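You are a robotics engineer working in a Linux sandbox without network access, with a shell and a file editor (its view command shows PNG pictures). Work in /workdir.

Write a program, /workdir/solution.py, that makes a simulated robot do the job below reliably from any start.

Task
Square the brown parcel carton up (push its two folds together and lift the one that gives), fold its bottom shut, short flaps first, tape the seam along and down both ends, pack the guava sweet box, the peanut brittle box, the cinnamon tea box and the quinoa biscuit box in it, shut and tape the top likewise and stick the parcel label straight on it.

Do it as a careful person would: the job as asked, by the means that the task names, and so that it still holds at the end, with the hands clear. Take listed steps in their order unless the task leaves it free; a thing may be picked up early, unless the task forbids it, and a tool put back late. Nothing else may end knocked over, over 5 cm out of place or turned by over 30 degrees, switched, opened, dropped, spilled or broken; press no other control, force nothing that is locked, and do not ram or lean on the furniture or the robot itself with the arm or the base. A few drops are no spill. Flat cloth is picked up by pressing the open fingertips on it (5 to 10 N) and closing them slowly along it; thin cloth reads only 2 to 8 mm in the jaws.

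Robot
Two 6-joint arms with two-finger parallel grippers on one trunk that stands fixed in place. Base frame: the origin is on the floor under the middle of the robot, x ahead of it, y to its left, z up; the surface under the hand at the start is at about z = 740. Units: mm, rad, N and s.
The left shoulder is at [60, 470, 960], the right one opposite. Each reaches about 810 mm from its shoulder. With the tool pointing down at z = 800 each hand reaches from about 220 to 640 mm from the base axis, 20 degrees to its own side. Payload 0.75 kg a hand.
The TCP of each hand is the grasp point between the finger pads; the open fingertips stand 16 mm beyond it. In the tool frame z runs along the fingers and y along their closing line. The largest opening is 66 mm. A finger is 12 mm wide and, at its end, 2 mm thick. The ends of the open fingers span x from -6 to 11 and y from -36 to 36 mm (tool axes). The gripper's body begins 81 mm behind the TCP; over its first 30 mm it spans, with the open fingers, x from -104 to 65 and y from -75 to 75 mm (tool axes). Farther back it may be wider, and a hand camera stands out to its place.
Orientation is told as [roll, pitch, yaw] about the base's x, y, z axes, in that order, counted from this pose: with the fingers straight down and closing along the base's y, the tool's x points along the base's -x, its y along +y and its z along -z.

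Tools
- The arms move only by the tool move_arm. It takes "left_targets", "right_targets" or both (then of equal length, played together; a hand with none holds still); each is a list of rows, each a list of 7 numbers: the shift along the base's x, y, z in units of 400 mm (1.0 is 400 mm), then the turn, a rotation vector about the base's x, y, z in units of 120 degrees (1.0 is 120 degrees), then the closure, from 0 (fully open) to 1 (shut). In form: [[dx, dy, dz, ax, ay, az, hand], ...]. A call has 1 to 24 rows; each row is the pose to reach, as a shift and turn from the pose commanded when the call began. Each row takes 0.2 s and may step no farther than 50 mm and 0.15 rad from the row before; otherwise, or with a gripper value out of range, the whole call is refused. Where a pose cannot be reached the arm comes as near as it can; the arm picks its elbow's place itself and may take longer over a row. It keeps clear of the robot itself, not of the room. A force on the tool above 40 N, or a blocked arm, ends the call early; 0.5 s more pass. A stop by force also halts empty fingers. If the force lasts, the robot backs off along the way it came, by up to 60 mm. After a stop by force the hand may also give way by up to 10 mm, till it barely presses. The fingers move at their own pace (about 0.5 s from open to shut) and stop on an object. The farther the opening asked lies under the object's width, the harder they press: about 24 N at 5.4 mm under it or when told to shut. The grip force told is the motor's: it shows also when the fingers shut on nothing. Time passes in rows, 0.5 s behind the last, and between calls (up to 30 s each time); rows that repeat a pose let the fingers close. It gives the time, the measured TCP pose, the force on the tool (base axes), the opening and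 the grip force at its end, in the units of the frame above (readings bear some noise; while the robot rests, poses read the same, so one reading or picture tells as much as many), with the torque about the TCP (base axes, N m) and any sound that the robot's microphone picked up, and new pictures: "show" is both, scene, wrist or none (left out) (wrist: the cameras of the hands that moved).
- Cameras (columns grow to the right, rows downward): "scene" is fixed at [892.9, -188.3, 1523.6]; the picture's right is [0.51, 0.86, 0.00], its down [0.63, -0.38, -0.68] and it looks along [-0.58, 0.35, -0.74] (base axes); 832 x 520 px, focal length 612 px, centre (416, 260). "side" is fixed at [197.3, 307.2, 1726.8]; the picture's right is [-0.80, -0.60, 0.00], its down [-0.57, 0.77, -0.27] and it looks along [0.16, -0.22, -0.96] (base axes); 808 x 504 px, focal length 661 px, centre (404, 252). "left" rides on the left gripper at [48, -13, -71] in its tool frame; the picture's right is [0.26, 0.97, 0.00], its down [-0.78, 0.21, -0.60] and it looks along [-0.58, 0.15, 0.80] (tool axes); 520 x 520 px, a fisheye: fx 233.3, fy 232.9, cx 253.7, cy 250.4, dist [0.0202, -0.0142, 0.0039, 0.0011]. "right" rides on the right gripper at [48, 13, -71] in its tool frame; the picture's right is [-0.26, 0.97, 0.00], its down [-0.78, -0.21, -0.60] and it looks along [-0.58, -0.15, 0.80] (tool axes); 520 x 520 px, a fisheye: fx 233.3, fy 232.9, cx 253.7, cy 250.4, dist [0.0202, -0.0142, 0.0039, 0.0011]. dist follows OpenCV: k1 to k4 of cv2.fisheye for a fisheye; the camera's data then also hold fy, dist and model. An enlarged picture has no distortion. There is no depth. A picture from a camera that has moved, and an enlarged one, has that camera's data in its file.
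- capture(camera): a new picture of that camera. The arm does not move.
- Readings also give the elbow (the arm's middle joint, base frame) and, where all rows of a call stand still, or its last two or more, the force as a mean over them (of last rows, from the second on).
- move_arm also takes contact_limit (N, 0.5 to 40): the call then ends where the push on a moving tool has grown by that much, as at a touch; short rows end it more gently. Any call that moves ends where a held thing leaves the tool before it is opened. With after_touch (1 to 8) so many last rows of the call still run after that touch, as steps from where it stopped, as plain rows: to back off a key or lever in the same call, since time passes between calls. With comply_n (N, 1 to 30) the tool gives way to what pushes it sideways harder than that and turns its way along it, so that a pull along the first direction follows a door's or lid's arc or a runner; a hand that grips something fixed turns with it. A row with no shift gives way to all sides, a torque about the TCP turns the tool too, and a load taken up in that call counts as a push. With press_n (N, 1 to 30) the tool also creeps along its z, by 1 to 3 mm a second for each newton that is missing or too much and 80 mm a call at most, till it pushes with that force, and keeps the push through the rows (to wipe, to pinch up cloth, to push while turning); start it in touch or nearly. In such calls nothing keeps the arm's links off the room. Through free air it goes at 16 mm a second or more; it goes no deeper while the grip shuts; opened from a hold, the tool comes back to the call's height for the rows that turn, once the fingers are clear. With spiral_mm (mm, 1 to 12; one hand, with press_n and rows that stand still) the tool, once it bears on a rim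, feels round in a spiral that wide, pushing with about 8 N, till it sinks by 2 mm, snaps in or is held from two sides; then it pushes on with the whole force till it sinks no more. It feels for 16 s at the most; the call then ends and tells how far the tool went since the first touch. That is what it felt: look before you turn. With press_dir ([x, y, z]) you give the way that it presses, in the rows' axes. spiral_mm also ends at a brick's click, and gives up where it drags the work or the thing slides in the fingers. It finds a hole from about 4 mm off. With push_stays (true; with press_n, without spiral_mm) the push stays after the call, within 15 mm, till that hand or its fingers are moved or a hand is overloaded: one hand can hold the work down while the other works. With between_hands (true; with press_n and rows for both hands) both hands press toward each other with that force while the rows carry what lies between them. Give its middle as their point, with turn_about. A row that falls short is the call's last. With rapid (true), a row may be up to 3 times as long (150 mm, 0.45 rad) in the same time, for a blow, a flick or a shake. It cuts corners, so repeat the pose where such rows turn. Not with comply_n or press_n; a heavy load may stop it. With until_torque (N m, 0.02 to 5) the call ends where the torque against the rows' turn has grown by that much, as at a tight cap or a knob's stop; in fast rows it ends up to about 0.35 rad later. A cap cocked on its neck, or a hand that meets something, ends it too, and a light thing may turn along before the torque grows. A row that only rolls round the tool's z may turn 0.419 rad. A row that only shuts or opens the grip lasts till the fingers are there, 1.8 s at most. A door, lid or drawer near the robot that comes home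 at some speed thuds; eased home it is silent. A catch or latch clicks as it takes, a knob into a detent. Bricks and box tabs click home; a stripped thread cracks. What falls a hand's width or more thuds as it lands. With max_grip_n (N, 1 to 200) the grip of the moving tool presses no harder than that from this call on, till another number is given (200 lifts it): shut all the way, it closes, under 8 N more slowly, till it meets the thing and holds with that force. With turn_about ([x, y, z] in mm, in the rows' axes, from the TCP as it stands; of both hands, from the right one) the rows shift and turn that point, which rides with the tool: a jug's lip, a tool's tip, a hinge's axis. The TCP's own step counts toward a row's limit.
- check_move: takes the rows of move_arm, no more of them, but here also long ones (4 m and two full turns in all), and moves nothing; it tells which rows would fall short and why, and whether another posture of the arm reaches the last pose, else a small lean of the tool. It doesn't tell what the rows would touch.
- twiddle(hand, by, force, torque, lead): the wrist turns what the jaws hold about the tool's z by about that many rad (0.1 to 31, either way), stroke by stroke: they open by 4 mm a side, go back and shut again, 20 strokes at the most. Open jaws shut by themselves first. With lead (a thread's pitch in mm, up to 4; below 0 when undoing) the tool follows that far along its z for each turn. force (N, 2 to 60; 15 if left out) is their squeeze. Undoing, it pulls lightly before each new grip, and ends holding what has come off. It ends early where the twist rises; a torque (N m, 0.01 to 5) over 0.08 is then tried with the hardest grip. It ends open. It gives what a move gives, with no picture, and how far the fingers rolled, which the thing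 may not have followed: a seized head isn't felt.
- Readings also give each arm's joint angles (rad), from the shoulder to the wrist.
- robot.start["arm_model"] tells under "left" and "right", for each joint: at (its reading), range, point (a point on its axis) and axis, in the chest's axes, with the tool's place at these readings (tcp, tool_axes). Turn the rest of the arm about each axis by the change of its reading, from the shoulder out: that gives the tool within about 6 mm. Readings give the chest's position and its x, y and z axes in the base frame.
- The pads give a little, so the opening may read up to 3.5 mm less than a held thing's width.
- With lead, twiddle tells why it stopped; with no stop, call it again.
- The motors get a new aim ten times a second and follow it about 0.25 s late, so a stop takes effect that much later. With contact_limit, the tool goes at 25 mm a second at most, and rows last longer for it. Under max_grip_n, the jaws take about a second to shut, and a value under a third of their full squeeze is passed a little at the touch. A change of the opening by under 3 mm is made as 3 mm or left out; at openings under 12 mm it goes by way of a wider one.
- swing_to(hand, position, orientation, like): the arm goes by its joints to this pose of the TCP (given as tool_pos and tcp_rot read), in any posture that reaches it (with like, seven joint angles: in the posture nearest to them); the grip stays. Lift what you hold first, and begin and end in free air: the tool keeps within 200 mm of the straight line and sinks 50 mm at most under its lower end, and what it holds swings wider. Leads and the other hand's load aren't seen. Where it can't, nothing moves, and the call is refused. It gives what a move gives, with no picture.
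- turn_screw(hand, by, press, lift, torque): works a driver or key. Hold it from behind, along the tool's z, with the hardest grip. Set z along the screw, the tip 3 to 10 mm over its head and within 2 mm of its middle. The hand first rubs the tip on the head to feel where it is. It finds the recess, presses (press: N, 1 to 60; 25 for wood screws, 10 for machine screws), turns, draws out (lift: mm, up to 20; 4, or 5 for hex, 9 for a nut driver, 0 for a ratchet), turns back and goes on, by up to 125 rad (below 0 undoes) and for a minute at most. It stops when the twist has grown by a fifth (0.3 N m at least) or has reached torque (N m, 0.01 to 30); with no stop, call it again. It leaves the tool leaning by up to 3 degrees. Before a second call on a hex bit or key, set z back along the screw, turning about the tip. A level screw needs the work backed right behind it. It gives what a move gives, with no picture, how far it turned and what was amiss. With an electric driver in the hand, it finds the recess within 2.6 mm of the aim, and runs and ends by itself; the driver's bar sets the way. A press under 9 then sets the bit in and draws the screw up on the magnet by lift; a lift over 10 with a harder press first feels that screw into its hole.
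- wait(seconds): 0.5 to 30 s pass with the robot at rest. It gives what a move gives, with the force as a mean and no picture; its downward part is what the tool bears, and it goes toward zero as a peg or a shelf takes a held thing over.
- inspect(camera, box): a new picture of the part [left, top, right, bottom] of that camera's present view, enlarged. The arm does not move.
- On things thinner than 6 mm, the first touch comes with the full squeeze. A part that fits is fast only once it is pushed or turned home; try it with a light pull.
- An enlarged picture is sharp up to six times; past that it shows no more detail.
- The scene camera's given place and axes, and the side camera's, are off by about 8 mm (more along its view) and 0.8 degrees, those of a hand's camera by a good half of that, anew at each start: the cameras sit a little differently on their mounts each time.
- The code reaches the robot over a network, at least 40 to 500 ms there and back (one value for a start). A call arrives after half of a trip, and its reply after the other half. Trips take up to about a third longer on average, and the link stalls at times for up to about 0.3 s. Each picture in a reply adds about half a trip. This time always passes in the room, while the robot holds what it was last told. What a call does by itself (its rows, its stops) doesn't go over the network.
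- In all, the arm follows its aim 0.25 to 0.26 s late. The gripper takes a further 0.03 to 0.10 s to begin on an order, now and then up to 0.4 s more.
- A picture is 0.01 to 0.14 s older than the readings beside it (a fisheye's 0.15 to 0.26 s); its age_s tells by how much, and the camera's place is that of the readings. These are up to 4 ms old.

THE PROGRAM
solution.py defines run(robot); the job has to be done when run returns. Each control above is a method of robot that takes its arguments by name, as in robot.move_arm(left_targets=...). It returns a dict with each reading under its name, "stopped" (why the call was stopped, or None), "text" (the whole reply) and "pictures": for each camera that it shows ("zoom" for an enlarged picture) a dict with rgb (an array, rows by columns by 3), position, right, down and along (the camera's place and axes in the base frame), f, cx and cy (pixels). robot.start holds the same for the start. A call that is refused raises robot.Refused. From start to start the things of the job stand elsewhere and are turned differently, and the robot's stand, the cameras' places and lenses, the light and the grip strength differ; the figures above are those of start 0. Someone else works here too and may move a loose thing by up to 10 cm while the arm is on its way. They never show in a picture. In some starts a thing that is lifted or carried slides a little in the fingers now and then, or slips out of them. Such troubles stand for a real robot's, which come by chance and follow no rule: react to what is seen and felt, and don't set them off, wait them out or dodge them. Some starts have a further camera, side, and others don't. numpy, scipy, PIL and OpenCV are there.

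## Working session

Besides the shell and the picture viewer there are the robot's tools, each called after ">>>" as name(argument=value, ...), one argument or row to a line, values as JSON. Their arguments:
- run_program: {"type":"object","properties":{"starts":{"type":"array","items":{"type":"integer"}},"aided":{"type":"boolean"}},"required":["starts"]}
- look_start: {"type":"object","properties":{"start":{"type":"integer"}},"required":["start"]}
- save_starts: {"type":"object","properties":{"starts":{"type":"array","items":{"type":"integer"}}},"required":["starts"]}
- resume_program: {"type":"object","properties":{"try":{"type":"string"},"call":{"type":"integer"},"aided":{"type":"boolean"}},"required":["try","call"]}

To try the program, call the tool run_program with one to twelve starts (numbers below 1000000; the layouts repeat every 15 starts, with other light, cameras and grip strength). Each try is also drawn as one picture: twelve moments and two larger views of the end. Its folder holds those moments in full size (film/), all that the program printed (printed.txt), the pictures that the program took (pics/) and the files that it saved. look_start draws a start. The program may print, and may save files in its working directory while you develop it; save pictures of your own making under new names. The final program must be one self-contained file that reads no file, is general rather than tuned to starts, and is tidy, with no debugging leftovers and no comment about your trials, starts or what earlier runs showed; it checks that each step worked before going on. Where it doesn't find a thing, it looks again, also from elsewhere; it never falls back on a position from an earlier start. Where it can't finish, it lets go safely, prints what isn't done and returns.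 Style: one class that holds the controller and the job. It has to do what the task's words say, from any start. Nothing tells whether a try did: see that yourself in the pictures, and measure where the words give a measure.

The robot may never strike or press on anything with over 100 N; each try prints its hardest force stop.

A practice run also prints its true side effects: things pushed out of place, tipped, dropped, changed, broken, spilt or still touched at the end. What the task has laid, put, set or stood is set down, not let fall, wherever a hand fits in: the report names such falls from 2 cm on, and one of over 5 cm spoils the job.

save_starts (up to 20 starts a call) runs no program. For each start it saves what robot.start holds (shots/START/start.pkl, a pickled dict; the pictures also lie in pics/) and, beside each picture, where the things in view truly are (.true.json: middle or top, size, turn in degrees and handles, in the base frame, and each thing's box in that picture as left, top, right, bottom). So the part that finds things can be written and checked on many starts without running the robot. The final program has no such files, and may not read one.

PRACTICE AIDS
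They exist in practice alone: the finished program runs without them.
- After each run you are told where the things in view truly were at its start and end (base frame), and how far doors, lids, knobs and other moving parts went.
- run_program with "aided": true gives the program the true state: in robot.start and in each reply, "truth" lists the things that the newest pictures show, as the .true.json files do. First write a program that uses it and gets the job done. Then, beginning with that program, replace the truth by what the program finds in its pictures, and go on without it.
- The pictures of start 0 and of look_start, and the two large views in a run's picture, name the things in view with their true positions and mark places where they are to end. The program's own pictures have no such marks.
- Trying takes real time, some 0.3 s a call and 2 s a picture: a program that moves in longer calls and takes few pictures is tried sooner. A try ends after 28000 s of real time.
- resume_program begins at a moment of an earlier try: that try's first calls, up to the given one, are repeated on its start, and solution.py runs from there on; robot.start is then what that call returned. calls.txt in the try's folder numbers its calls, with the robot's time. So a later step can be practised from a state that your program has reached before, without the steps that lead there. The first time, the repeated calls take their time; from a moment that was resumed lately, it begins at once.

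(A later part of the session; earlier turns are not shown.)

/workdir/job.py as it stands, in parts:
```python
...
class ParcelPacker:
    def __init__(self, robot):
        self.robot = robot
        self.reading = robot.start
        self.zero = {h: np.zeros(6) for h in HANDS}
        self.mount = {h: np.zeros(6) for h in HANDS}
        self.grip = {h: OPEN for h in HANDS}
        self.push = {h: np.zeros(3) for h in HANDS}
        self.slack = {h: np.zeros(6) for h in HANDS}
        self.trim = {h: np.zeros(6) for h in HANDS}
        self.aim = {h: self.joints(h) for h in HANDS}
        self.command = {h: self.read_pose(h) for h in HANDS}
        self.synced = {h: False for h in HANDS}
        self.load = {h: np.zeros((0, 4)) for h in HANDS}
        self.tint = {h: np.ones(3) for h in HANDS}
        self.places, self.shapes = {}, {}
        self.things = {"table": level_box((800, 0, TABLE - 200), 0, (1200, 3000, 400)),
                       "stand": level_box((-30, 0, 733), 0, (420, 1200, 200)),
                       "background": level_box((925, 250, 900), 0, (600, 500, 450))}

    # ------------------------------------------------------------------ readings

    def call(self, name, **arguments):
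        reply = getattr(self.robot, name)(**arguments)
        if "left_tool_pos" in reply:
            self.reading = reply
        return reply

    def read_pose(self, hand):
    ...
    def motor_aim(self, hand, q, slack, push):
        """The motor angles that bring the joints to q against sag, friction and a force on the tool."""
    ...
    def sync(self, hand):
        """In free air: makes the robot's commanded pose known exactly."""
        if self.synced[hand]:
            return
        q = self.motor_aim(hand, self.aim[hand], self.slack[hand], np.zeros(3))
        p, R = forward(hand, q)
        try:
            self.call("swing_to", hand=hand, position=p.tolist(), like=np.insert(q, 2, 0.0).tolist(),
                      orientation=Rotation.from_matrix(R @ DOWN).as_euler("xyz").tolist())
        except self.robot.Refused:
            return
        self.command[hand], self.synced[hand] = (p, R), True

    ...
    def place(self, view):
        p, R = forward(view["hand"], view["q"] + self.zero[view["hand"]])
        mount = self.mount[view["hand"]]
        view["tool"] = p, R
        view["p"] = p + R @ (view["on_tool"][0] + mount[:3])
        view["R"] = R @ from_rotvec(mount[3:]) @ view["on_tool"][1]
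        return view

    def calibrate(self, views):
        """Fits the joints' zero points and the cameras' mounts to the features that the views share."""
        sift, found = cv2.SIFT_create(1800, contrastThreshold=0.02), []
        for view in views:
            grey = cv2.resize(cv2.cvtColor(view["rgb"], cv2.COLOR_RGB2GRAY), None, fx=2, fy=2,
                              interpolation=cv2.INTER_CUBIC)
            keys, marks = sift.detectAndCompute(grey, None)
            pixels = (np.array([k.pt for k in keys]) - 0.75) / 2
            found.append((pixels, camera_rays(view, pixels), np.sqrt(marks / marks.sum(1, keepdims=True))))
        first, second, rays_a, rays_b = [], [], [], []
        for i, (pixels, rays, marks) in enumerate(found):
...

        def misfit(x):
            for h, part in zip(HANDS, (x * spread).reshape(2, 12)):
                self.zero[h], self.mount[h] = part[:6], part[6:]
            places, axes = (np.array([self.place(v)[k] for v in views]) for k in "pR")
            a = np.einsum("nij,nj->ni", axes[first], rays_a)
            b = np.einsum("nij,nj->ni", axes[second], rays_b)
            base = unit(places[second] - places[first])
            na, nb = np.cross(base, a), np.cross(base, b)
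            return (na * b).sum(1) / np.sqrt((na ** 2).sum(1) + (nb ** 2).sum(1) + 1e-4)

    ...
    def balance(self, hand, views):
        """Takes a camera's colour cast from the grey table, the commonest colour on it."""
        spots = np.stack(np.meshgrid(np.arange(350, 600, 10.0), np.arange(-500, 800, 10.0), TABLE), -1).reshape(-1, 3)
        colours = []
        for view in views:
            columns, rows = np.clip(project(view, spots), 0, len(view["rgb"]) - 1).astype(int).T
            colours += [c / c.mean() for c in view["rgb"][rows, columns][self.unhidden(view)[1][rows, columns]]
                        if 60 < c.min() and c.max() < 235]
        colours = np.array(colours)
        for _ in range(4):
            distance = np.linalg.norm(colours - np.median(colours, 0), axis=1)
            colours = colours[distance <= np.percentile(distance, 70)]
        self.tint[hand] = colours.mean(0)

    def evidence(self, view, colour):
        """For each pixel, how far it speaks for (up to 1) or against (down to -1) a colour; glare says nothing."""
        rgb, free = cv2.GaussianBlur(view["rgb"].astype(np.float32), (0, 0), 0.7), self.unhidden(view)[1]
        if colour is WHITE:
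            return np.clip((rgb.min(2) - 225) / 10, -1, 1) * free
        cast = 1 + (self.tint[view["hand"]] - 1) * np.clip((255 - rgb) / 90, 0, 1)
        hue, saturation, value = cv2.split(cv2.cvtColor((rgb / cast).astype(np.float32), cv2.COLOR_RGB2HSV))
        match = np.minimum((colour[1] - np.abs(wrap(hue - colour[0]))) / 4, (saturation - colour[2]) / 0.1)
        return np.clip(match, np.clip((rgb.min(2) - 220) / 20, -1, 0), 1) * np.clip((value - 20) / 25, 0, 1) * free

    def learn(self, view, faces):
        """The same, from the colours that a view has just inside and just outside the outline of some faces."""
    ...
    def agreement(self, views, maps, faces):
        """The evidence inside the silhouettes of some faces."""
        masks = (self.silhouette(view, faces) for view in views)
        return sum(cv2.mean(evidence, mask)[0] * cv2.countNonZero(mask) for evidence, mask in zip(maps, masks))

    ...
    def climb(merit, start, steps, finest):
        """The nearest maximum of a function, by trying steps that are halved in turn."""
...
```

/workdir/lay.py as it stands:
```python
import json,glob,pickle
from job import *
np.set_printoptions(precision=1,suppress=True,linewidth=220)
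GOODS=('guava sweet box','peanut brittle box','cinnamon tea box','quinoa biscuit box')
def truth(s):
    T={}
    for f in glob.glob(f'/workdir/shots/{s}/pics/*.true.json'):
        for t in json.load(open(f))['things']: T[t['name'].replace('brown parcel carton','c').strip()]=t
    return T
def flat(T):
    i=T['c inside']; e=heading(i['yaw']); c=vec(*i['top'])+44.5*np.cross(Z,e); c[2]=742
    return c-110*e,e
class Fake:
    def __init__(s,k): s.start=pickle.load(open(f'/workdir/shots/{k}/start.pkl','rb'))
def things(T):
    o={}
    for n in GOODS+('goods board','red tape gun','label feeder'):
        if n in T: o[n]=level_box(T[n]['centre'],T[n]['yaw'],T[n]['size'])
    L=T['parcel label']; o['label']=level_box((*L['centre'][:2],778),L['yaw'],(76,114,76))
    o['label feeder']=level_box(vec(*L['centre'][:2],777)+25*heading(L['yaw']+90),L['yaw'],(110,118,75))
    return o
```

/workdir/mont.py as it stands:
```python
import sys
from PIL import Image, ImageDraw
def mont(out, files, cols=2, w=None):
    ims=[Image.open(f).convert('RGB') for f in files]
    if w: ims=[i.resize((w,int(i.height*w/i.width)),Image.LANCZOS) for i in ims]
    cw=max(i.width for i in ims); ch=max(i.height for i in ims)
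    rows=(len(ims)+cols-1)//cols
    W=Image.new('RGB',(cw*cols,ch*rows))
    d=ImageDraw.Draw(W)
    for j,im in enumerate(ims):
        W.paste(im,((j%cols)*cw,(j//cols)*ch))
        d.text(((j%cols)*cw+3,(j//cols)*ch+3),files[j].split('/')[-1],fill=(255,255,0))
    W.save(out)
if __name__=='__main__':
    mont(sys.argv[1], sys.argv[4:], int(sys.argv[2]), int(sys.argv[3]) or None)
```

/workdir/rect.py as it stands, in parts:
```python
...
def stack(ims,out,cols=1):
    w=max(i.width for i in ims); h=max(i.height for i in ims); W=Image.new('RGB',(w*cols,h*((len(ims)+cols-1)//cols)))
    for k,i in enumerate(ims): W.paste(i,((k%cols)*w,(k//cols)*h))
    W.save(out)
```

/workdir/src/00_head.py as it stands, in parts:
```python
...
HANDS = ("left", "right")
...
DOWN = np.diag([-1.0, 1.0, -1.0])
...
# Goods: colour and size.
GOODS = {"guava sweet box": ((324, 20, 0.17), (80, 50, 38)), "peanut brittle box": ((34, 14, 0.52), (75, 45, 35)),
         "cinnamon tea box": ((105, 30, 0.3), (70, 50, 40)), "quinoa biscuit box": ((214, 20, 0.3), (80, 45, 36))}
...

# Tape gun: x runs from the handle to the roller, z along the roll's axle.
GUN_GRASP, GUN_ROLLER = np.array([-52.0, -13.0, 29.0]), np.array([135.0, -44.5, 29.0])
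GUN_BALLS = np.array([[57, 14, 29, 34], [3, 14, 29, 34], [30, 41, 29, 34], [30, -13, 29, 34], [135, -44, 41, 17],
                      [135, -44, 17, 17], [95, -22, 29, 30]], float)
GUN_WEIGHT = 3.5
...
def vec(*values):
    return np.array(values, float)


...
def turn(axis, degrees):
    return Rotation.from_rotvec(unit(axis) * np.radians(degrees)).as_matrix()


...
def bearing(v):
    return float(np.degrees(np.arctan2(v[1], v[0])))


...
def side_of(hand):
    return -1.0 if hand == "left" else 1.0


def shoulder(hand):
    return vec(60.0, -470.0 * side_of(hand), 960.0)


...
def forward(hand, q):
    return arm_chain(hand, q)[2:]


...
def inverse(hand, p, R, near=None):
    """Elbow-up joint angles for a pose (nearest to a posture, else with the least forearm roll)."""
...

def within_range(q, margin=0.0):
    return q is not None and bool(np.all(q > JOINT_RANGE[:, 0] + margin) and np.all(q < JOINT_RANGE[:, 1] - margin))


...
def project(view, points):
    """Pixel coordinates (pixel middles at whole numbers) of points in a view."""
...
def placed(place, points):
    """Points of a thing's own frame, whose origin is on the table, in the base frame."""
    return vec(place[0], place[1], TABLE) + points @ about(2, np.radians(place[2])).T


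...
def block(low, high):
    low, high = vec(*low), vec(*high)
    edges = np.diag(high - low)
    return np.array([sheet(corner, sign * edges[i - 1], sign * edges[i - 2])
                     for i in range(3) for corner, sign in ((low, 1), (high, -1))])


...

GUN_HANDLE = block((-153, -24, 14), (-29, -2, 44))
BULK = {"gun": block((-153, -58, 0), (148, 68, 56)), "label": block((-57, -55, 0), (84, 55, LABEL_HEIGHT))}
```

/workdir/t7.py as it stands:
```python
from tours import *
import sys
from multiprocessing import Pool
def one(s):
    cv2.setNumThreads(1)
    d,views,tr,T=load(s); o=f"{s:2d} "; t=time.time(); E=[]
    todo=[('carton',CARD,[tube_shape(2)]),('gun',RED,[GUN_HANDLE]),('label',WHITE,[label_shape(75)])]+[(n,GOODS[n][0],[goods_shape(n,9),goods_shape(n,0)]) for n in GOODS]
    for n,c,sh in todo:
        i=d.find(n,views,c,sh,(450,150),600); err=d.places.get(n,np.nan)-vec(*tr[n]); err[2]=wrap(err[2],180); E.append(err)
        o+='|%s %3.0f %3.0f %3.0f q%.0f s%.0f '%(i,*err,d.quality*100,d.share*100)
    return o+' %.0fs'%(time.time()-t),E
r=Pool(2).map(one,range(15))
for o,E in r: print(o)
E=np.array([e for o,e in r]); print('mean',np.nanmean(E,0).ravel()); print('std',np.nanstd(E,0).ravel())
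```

```bash
cd /workdir && cp -r src src_old2 && cp job.py job_old.py && sed -i 's/^from job import/from job_old import/' lay.py dv_old.py
python3 - <<'E'
import re
h=open('src/00_head.py').read(); c=open('src/10_control.py').read()
a=h.index('def shoulder(hand)'); b=h.index('def within_range')
kin=h[a:b]; h=h[:a]+h[b:]
kin=kin.replace('return vec(60.0, -470.0 * side_of(hand), 960.0)','return vec(60.0, -470.0 * side_of(hand), 960.0) + self.shift[hand]')
kin=re.sub(r'\n\n\n','\n\n',kin); kin=re.sub(r'def (\w+)\(hand',r'def \1(self, hand',kin)
kin=''.join('    '+l if l.strip() else l for l in kin.splitlines(True))
c=c.replace('    # ------------------------------------------------------------------ readings','    # ------------------------------------------------------------------ kinematics\n\n'+kin+'''    def motor_pose(self, hand, q):
        """The pose that the robot reads at some motor angles."""
        p, R = self.forward(hand, q)
        return p - self.shift[hand], R

    # ------------------------------------------------------------------ readings''')
fix=lambda s:re.sub(r'(?<![\w.])(?<!def )(shoulder|arm_chain|forward|jacobian|inverse)\(',r'self.\1(',s)
c=fix(c)
c=c.replace("        self.zero = {h: np.zeros(6) for h in HANDS}\n","        self.zero = {h: np.zeros(6) for h in HANDS}\n        self.shift = {h: np.zeros(3) for h in HANDS}\n")
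c=c.replace('''            p, R = self.forward(hand, q)
            told_p''','''            p, R = self.motor_pose(hand, q)
            told_p''')
c=c.replace("p, R = self.forward(h, self.motor_aim(h, q, slack, push))","p, R = self.motor_pose(h, self.motor_aim(h, q, slack, push))")
c=c.replace('''np.zeros(3))
        p, R = self.forward(hand, q)''','''np.zeros(3))
        p, R = self.motor_pose(hand, q)''')
c=c.replace('''                self.zero[h], self.mount[h] = part[:6], part[6:]
''','''                self.zero[h], self.mount[h] = part[:6], part[6:]
                self.shift[h] = self.forward(h, ahead[h])[0] - self.forward(h, ahead[h] + self.zero[h])[0]
''')
c=c.replace('''        def misfit(x):''','''        ahead = {h: self.inverse(h, self.shoulder(h) + vec(380, 0, -110), DOWN) for h in HANDS}

        def misfit(x):''')
c=c.replace('''        """Fits the joints' zero points and the cameras' mounts to the features that the views share."""''','''        """Fits the joints' zero points and the cameras' mounts to the features that the views share.
        The tool's position is taken to read true straight ahead of each shoulder."""''')
h=h.replace('''GUN_GRASP, GUN_ROLLER = np.array([-52.0, -13.0, 29.0]), np.array([135.0, -44.5, 29.0])
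GUN_BALLS = np.array([[57, 14, 29, 34], [3, 14, 29, 34], [30, 41, 29, 34], [30, -13, 29, 34], [135, -44, 41, 17],
                      [135, -44, 17, 17], [95, -22, 29, 30]], float)''','''GUN_GRASP, GUN_HUB, GUN_ROLLER = np.array([[39, 0, 29], [121, 27, 54], [226, -31.5, 29]])
GUN_BALLS = np.array([[148, 27, 29, 34], [94, 27, 29, 34], [121, 54, 29, 34], [121, 0, 29, 34], [226, -31, 41, 17],
                      [226, -31, 17, 17], [186, -9, 29, 30]], float)''')
h=h.replace("# Tape gun: x runs from the handle to the roller, z along the roll's axle.","# Tape gun: x runs from the middle of the handle toward the roller, z along the roll's axle.")
h=h.replace("block((-153, -24, 14), (-29, -2, 44))","block((-62, -11, 14), (62, 11, 44))").replace("block((-153, -58, 0), (148, 68, 56))","block((-62, -45, 0), (239, 81, 56))").replace("(34, 14, 0.52)","(34, 14, 0.45)")
open('src/00_head.py','w').write(h); open('src/10_control.py','w').write(c)
s=open('src/15_sight.py').read()
a=s.index('        colours = np.array(colours)'); b=s.index('    def evidence')
s=s[:a]+'''        colours.sort(key=lambda c: c[0] / c[2])
        self.tint[hand] = np.median(colours[len(colours) // 10:len(colours) * 4 // 10], 0)

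'''+s[b:]
s=s.replace("the commonest colour on it","the coolest of the common colours on it")
open('src/15_sight.py','w').write(s)
E
python3 build.py; cat > tours.py <<'E'
from job import *
import pickle,time,lay,glob,os
np.set_printoptions(precision=1,suppress=True,linewidth=220)
def load(s):
    f=(glob.glob(f'/workdir/runs/054_start{s}/views.pkl')+glob.glob(f'/workdir/runs/011_start{s}/views.pkl'))[0]
    key,zero,mount,views,T=pickle.load(open(f,'rb'))
    d=ParcelPacker(lay.Fake(s))
    for i,v in enumerate(views):
        v.setdefault('arms',[(w['hand'],w['q'],0) for w in views[i//2*2:i//2*2+2]]); d.place(v)
    if not os.path.exists(f+'.cal'): d.calibrate(views); pickle.dump((d.zero,d.mount,d.shift),open(f+'.cal','wb'))
    d.zero,d.mount,d.shift=pickle.load(open(f+'.cal','rb')); [d.place(v) for v in views]
    for h in HANDS: d.balance(h,[v for v in views if v['hand']==h])
    A,e=lay.flat(T); g=T['red tape gun']; tr={'carton':(*(A+185*e)[:2],bearing(e)+90),'gun':(*(g['centre']+turn(Z,g['yaw'])@vec(-91,-13,0))[:2],g['yaw']),'label':(*T['parcel label']['centre'][:2],T['parcel label']['yaw']+90)}
    for n in GOODS: tr[n]=(*T[n]['centre'][:2],T[n]['yaw'])
    return d,views,tr,T
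E
sed -i "s/i=d.find(n,views,c,sh,(450,150),600)/i=d.find(n,views,c,sh,*(((400,-130),330) if n in GOODS else ((450,150),600)))/" t7.py; OMP_NUM_THREADS=1 python3 t7.py
```

```text
 0 |0   2   0  -0 q79 s98 |0   5  -4   0 q86 s94 |0   2   3  -0 q79 s39 |0   0   2   0 q87 s68 |0   0   1   0 q88 s44 |0   2   3  -0 q85 s73 |0   0   2   0 q89 s79  11s
 1 |0  -0   1   0 q81 s98 |0   5  -2  -0 q89 s93 |0  -1   2   1 q85 s72 |0   0   6   1 q80 s30 |0  -0   1   1 q88 s37 |0   0   0   1 q85 s63 |0  -1   2   0 q88 s77  10s
 2 |0   0  -0   1 q82 s98 |0   5  -3  -0 q85 s96 |0  -0   0  -0 q86 s11 |0  -0   1   0 q92 s68 |0  -0   2   0 q90 s46 |0  -0   0   0 q87 s66 |0  -1   1   1 q89 s75  10s
 3 |0   3   0  -0 q79 s99 |0   6  -3   0 q87 s91 |0   4   3   1 q79 s55 |0   1   1   0 q90 s65 |0   1   1   1 q90 s45 |0   2   1  -0 q85 s61 |0   2   0   0 q91 s82  10s
 4 |0   2  -1   0 q79 s97 |0   4  -5  -0 q89 s94 |0   2   0  -0 q80 s40 |0   0   1  -1 q90 s52 |0   0   1  -0 q91 s37 |0   2   1  -2 q83 s65 |0   1   1  -1 q89 s73  10s
 5 |0   0   1   0 q84 s99 |0   7  -3   0 q86 s96 |0  -2   0   0 q85 s17 |0  -0   1   0 q87 s74 |0  -1   3   0 q85 s24 |0  -2   0   0 q89 s68 |0  -1   1   1 q91 s83  10s
 6 |0   1   1   1 q79 s98 |0   3  -4  -0 q84 s93 |0   2   2  -1 q78 s52 |0   0   0   0 q84 s46 |0   0   1   0 q88 s42 |0   0   0   1 q88 s61 |0  -0   0   0 q87 s68  10s
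 7 |0   0   1   1 q82 s98 |0   4  -5  -1 q83 s94 |0  -0   1   1 q85 s45 |0  -0   0   1 q88 s76 |0  -0  -0   1 q88 s36 |0  -1   0   1 q88 s57 |0  -0  -0   1 q91 s88  10s
 8 |0   2   0   0 q84 s99 |0   6  -3   0 q85 s94 |0   1   0   0 q85 s74 |0   1   1   0 q89 s45 |0   0   0   0 q92 s36 |0   1  -0  -0 q85 s49 |0   0   0   0 q92 s83  10s
 9 |0   1  -1   0 q83 s98 |0   5  -6   0 q84 s94 |0   2   1   1 q84 s51 |0   0   1  -1 q81 s62 |0   4   0  -1 q75 s12 |0   0   0  -0 q86 s71 |0   1   0  -1 q87 s78  10s
10 |0   1   0   0 q81 s98 |0   4  -2  -0 q88 s92 |0   2   0   0 q79 s78 |0   0   1  -0 q89 s43 |0   0   0   0 q90 s42 |0   1   0  -2 q87 s49 |0   1   0   0 q90 s83  10s
11 |0   0   0   0 q84 s99 |0   3  -4   0 q89 s95 |0   2  -0  -0 q82 s59 |0   1   0   0 q86 s35 |0   1   0   1 q91 s41 |0   2   0   1 q88 s73 |0   0   0   0 q89 s77  10s
12 |0  -0  -1   0 q85 s99 |0   3  -3  -0 q82 s91 |0   1   2   1 q82 s76 |0  -1   2  -0 q78 s23 |None nan nan nan q80 s-6 |0   0   0  -1 q84 s65 |0  -0   0  -1 q86 s72  9s
13 |0   0   1  -0 q72 s96 |0   8  -1  -2 q72 s71 |0   1  -1  -1 q82 s77 |0  -0   0  -0 q82 s24 |0   0   0   0 q83 s36 |0  -0   0  -0 q87 s75 |0   0   1  -0 q88 s77  10s
14 |0   0  -1   0 q82 s99 |0   6  -5  -0 q84 s94 |0  -1   0   0 q86 s22 |0   0   1  -0 q85 s66 |0   0   0  -0 q84 s35 |0   0   0   1 q88 s62 |0   1   0   0 q92 s80  10s
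mean [ 0.9  0.2  0.2  4.8 -3.6 -0.2  0.9  0.9  0.1  0.1  1.2  0.1  0.4  0.8  0.2  0.5  0.4 -0.1  0.2  0.6  0.1]
std [0.9 0.7 0.4 1.3 1.2 0.6 1.5 1.1 0.6 0.5 1.4 0.4 1.1 0.8 0.5 1.  0.7 0.9 0.8 0.6 0.6]
```

```bash
cd /workdir && cat > t18.py <<'E'
from tours import *
data=[]
for s in (0,2,3,5,8,9,11,14):
    d,views,tr,T=load(s); vs=[v for v in views if v['hand']=='left']; f=placed(np.add(tr['gun'],(4.8,-3.6,0)),GUN_HANDLE)
    data.append((d,vs,[d.learn(v,f) for v in vs],tr['gun']))
m=lambda x:sum(d.agreement(vs,mp,placed(g,block(x[:3],x[3:6])@turn(Z,x[6]).T)) for d,vs,mp,g in data)
print(d.climb(m,vec(-57,-14,14,67,7,44,0),vec(2,2,2,2,2,2,1),.25)); print(T['red tape gun'])
E
python3 t18.py
```

```text
(92275.31474455945, array([-59.5, -14.2,  15.2,  69. ,   6. ,  43.5,   0.2]))
{'name': 'red tape gun', 'centre': [473.0, 572.0, 769.0], 'size': [307.0, 125.0, 58.0], 'yaw': 4.0, 'tilt': 0, 'foot_top_z': [740.0, 798.0], 'handles': [[381.0, 548.0, 769.0]]}
```

```bash
cd /workdir && cat > t18.py <<'E'
from tours import *
from PIL import Image
acc=[]
for s in range(15):
    d,views,tr,T=load(s); g=T['red tape gun']; print(s,turn(Z,-g['yaw'])@(vec(*g['handles'][0])-g['centre']),g['size'],end=' | ')
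    if s in (0,3,11):
        v=views[2]; row=[]
        for z in (44,54):
            u,w=np.meshgrid(np.arange(-80,260,.5),np.arange(100,-70,-.5)); P=placed(np.add(tr['gun'],(*(turn(Z,g['yaw'])@vec(4.8,-4,0))[:2],0)),np.stack([u,w,0*u+(z if z>50 else 44)],-1))
            im=cv2.remap(v['rgb'],project(v,P).astype(np.float32),None,cv2.INTER_CUBIC)
            for k in range(-50,260,50): im[:,(k+80)*2]=(0,255,255)
            for k in (-50,0,50): im[(100-k)*2]=(0,255,255)
            row.append(im)
        acc.append(np.hstack(row))
Image.fromarray(np.vstack(acc)).save('v/m.png')
E
python3 t18.py
```

```text
0 [-93.4 -18.3   0. ] [307.0, 125.0, 58.0] | 1 [-93.2 -16.2   0. ] [307.0, 125.0, 58.0] | 2 [-93.3 -17.4   0. ] [307.0, 125.0, 58.0] | 3 [-93.3 -17.5   0. ] [307.0, 125.0, 58.0] | 4 [-94.  -17.1   0. ] [307.0, 125.0, 58.0] | 5 [-92.8 -17.    0. ] [307.0, 125.0, 58.0] | 6 [-93.  -17.2   0. ] [307.0, 125.0, 58.0] | 7 [-93. -18.   0.] [307.0, 125.0, 58.0] | 8 [-92.9 -17.    0. ] [307.0, 125.0, 58.0] | 9 [-93.6 -17.9   0. ] [307.0, 125.0, 58.0] | 10 [-93.8 -17.4   0. ] [307.0, 125.0, 58.0] | 11 [-93.6 -17.2   0. ] [307.0, 125.0, 58.0] | 12 [-94.3 -17.2   0. ] [307.0, 125.0, 58.0] | 13 [-93.6 -16.9   0. ] [307.0, 125.0, 58.0] | 14 [-93.5 -17.5   0. ] [307.0, 125.0, 58.0] | 
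```

View /workdir/v/m.png

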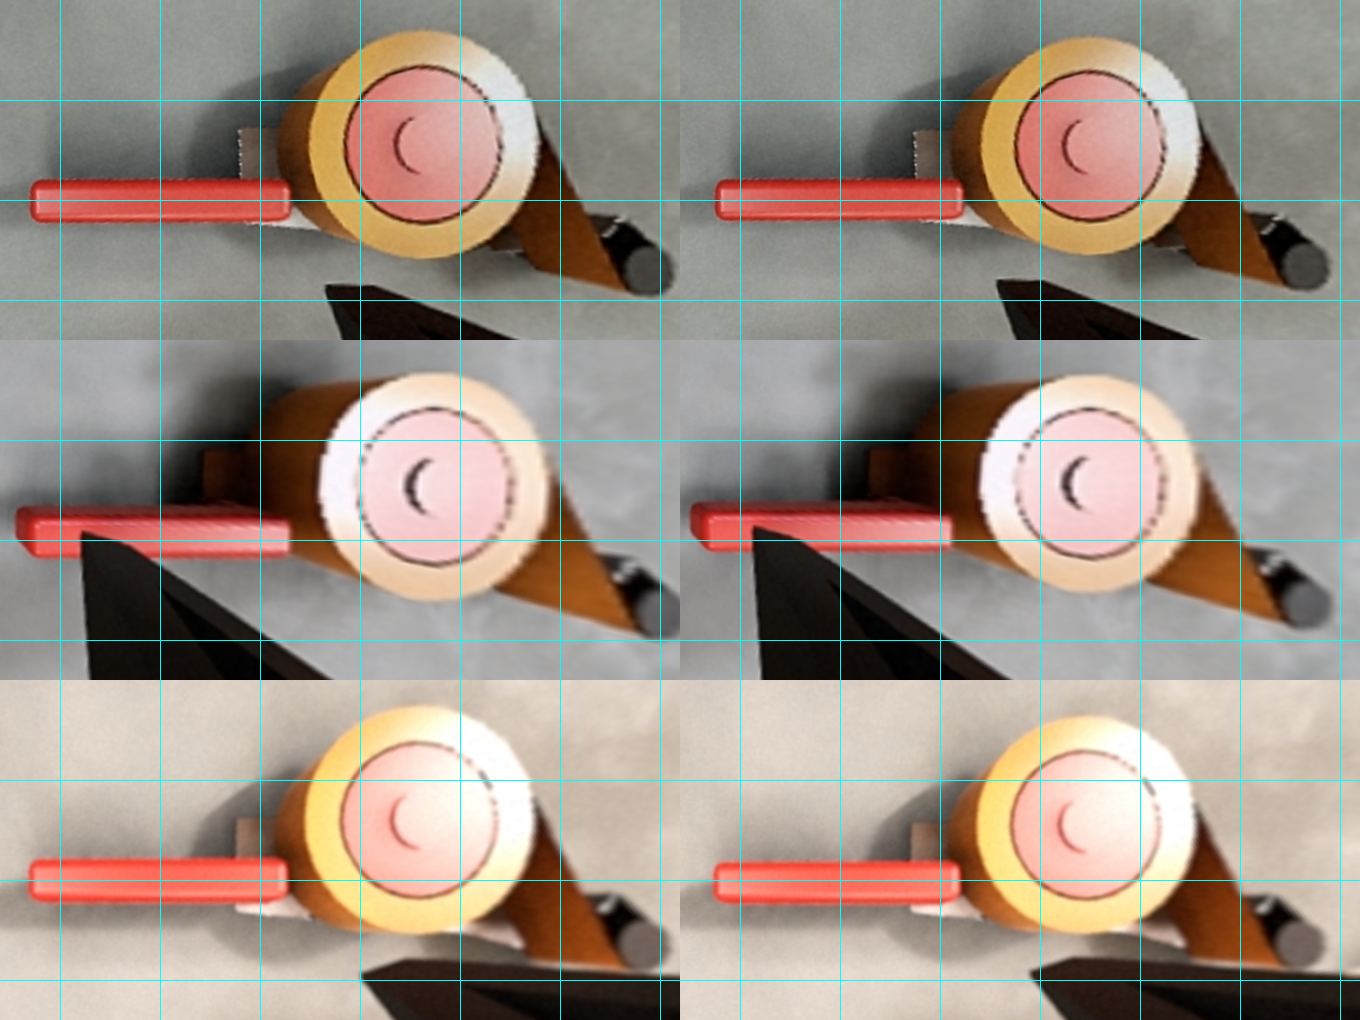

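```bash
cd /workdir
grep -E "^b[0-9]|tips|wall" runs/013_start11/printed.txt | cut -c1-200 | tail -22; grep -E "tips|wall" runs/014_start11/printed.txt | cut -c1-110 | head -8; ls v | head -50 | tr '\n' ' '; ls runs/002_start4 runs/003_start0 runs/004_start1| tr '\n' ' '
```

```text
   tips [ 1.5  8.2 -0.6] [-0.5 -3.6 -1.5]
a0: wall 2/2 bottom L0,R-0,F0,B0 top L0,R?,F0,B0 c [372.0, 294.0, 742.0] -88.0 0 in [328.0, 292.0, 818.0] -88.0
   tips [ 3.   1.8 -0.7] [-2.9  0.  -2. ]
a1: wall 2/2 bottom L0,R-0,F0,B0 top L0,R?,F0,B0 c [372.0, 296.0, 742.0] -88.0 0 in [328.0, 294.0, 818.0] -88.0
b0 #15 t=15/23 |l [373.5 417.1 753.7] e=[ 2.8 -0.3 -0.6] er=[-0.  -0.5  0.1] F=[0.4 3.  1.5] w=0.0 |r [381.8  27.  765. ] e=[-2.6  2.2 -2.2] er=[-0.1  0.3  0.2] F=[-1.8 -3.9 -2.8] w=0.0
   tips [ 2.8  1.7 -0.6] [-2.6  0.2 -0.2]
b0: wall 2/2 bottom L0,R-0,F0,B0 top L0,R?,F0,B0 c [372.0, 295.0, 742.0] -88.0 0 in [328.0, 294.0, 819.0] -88.0
b1 #19 t=19/30 |l [373.3 417.2 753.7] e=[ 2.6 -0.2 -0.6] er=[-0.  -0.5  0.2] F=[2.1 4.8 0.2] w=0.0 |r [384.4  27.7 774. ] e=[-0.   2.9 -1.2] er=[ 0.4  0.3 -0.1] F=[ 2.9  0.1 -3.8] w=0.0
   tips [ 2.6  1.8 -0.6] [-0.   1.   8.9]
b1: wall 2/2 bottom L0,R-0,F0,B0 top L0,R?,F0,B0 c [373.0, 296.0, 745.0] -88.0 2 in [328.0, 296.0, 822.0] -88.0
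b2 #23 t=22/37 |l [373.  417.2 753.6] e=[ 2.3 -0.2 -0.7] er=[-0.1 -0.3  0.4] F=[0.5 7.3 0.3] w=0.0 |r [385.8  28.  775.2] e=[1.4 3.2 0.1] er=[ 0.6  0.2 -0.3] F=[ 4.8 -2.1  0.4] w=0.0
   tips [ 2.3  1.8 -0.7] [ 1.4  1.4 10.2]
b2: wall 2/2 bottom L0,R-0,F0,B0 top L0,R?,F0,B0 c [373.0, 296.0, 746.0] -87.0 2 in [329.0, 297.0, 822.0] -87.0
b3 #27 t=25/43 |l [372.8 417.  754. ] e=[ 2.1 -0.4 -0.3] er=[-0.3 -0.2  0.6] F=[-0.2  9.5 -0.4] w=0.0 |r [386.4  28.3 776.5] e=[2.  3.5 1.4] er=[ 0.7  0.2 -0.6] F=[ 4.  -6.3  0.9] w=0.0
   tips [ 2.2  1.5 -0.3] [ 2.1  1.7 11.5]
b3: wall 6/6 bottom L0,R-0,F0,B0 top L0,R?,F0,B0 c [374.0, 296.0, 743.0] -87.0 0 in [329.0, 294.0, 819.0] -87.0
b4 #31 t=28/50 |l [372.8 416.9 754.1] e=[ 2.1 -0.5 -0.2] er=[-0.4 -0.3  0.7] F=[ 2.  13.1 -1.5] w=0.0 |r [387.2  28.7 777.9] e=[2.8 3.9 2.8] er=[ 1.   0.1 -0.6] F=[ 2.  -9.5 -2.4] w=0.0
   tips [ 2.2  1.4 -0.1] [ 2.9  2.2 12.9]
b4: wall 8/8 bottom L0,R-0,F0,B0 top L0,R?,F0,B0 c [374.0, 296.0, 742.0] -87.0 0 in [329.0, 293.0, 818.0] -87.0
b5 #35 t=32/58 |l [372.7 416.9 755.3] e=[ 2.  -0.5  1. ] er=[-0.9 -0.3  1. ] F=[ 0.9 16.2 -0.3] w=0.0 |r [389.2  29.4 780.8] e=[4.8 4.6 5.6] er=[ 1.4  0.3 -1. ] F=[ -0.4 -16.3  -1.1] w=0.0
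   tips [2.2 1.3 1.1] [ 5.   3.  15.8]
b5: wall 9/9 bottom L0,R-0,F0,B0 top L0,R?,F0,B0 c [375.0, 296.0, 742.0] -87.0 0 in [330.0, 293.0, 818.0] -87.0
   tips [-0.2  1.4 -0.6] [  11.3 -142.3   58.9]
c25: wall 9/9 bottom L0,R-0,F0,B0 top L0,R-0,F0,B0 c [376.0, 298.0, 752.0] -86.0 5 in [331.0, 302.0, 829.0] -8
   tips [ 1.8  2.6 -0.5] [  10.  -111.   103.5]
c45: wall 40/40 bottom L0,R-0,F0,B0 top L0,R-0,F0,B0 c [377.0, 299.0, 745.0] -86.0 2 in [332.0, 297.0, 821.0] 
   tips [ 1.6  2.2 -0.6] [  6.8 -67.9 132.8]
c65: wall 62/62 bottom L0,R-0,F0,B0 top L0,R-0,F0,B0 c [377.0, 298.0, 742.0] -86.0 0 in [333.0, 294.0, 819.0] 
   tips [ 1.6  2.2 -0.6] [  3.7  -2.9 150.4]
c90: wall 89/89 bottom L0,R-0,F0,B0 top L0,R-0,F0,B0 c [377.0, 297.0, 743.0] -86.0 0 in [333.0, 293.0, 819.0] 
a.png b.png m.png m0.png m1.png m2.png top.png runs/002_start4: calls.txt carton.png feeder.png film film.png gun.png pics placard.png printed.txt solution.py  runs/003_start0: calls.txt film film.png pics printed.txt scene_carton.png scene_gun.png scene_label.png scene_plac.png side_carton.png side_gun.png side_label.png side_plac.png solution.py  runs/004_start1: c_scene.png c_side.png calls.txt e_left.png e_right.png e_scene.png e_side.png film film.png pics printed.txt solution.py 
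```

```bash
cd /workdir && python3 - <<'E'
import sys; sys.path.insert(0,'/workdir')
from tours import *
from PIL import Image
ims=[]
for s,i in ((5,12),(7,12),(2,12)):
    d,views,tr,T=load(s); v=views[i]
    u,w=np.meshgrid(np.linspace(1,-1,520),np.linspace(1,-1,520)); P=v['p']+X+u[...,None]*Y*1.1+w[...,None]*Z*1.1-.45*Z
    ims.append(cv2.remap(v['rgb'],project(v,P).astype(np.float32),None,cv2.INTER_CUBIC))
Image.fromarray(np.hstack(ims)).save('v/m.png')
E
```

```text
(no output)
```

View /workdir/v/m.png

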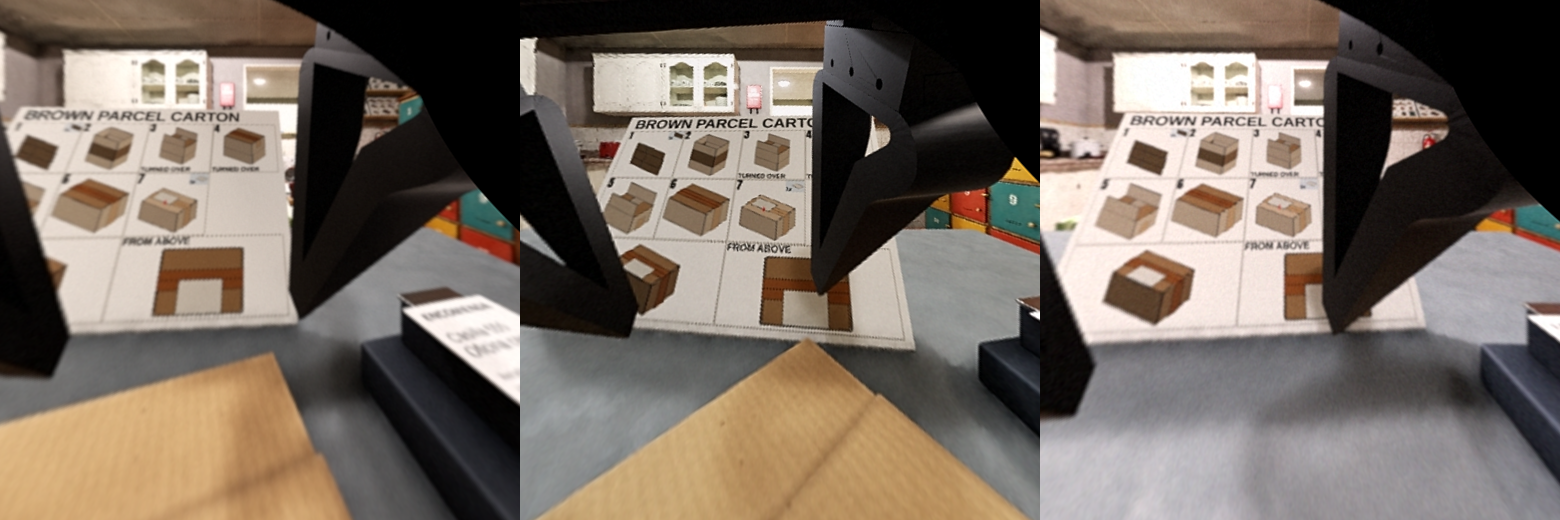

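```bash
cd /workdir && python3 mont.py v/m.png 2 800 runs/002_start4/placard.png runs/003_start0/side_plac.png runs/003_start1/side_plac.png runs/003_start5/side_plac.png 2>&1 | tail -1 || true; ls runs/003_start1 runs/003_start5 | tr '\n' ' '
```

```text
runs/003_start1: calls.txt film film.png pics printed.txt scene_carton.png scene_gun.png scene_label.png scene_plac.png side_carton.png side_gun.png side_label.png side_plac.png solution.py  runs/003_start5: calls.txt film film.png pics printed.txt scene_carton.png scene_gun.png scene_label.png scene_plac.png side_carton.png side_gun.png side_label.png side_plac.png solution.py 
```

View /workdir/runs/002_start4/placard.png

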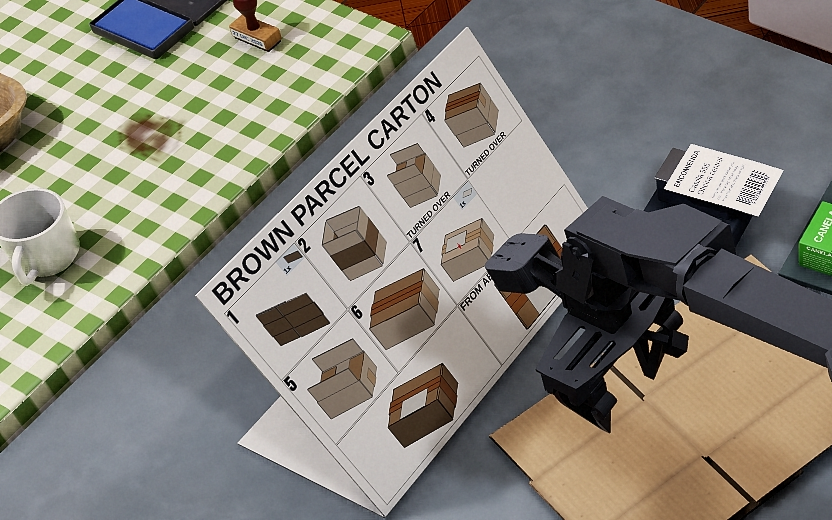

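```bash
cd /workdir
ls runs/048_start11/pics | tr '\n' ' '; python3 mont.py v/m.png 3 520 $(ls runs/048_start11/pics/*left.png | tail -3) runs/048_start11/end_right.png runs/034_start11/off_left.png runs/053_start11/qui_down_left.png
```

```text
416_right.json 416_right.png 417_scene.json 417_scene.png 418_side.json 418_side.png 419_left.json 419_left.png 436_left.json 436_left.png 439_scene.json 439_scene.png 440_side.json 440_side.png 446_right.json 446_right.png 447_left.json 447_left.png 456_scene.json 456_scene.png 457_side.json 457_side.png 463_scene.json 463_scene.png 464_side.json 464_side.png 470_scene.json 470_scene.png 471_side.json 471_side.png 477_scene.json 477_scene.png 478_side.json 478_side.png 480_scene.json 480_scene.png 481_side.json 481_side.png 484_scene.json 484_scene.png 485_side.json 485_side.png 490_scene.json 490_scene.png 491_side.json 491_side.png 492_zoom.json 492_zoom.png 
```

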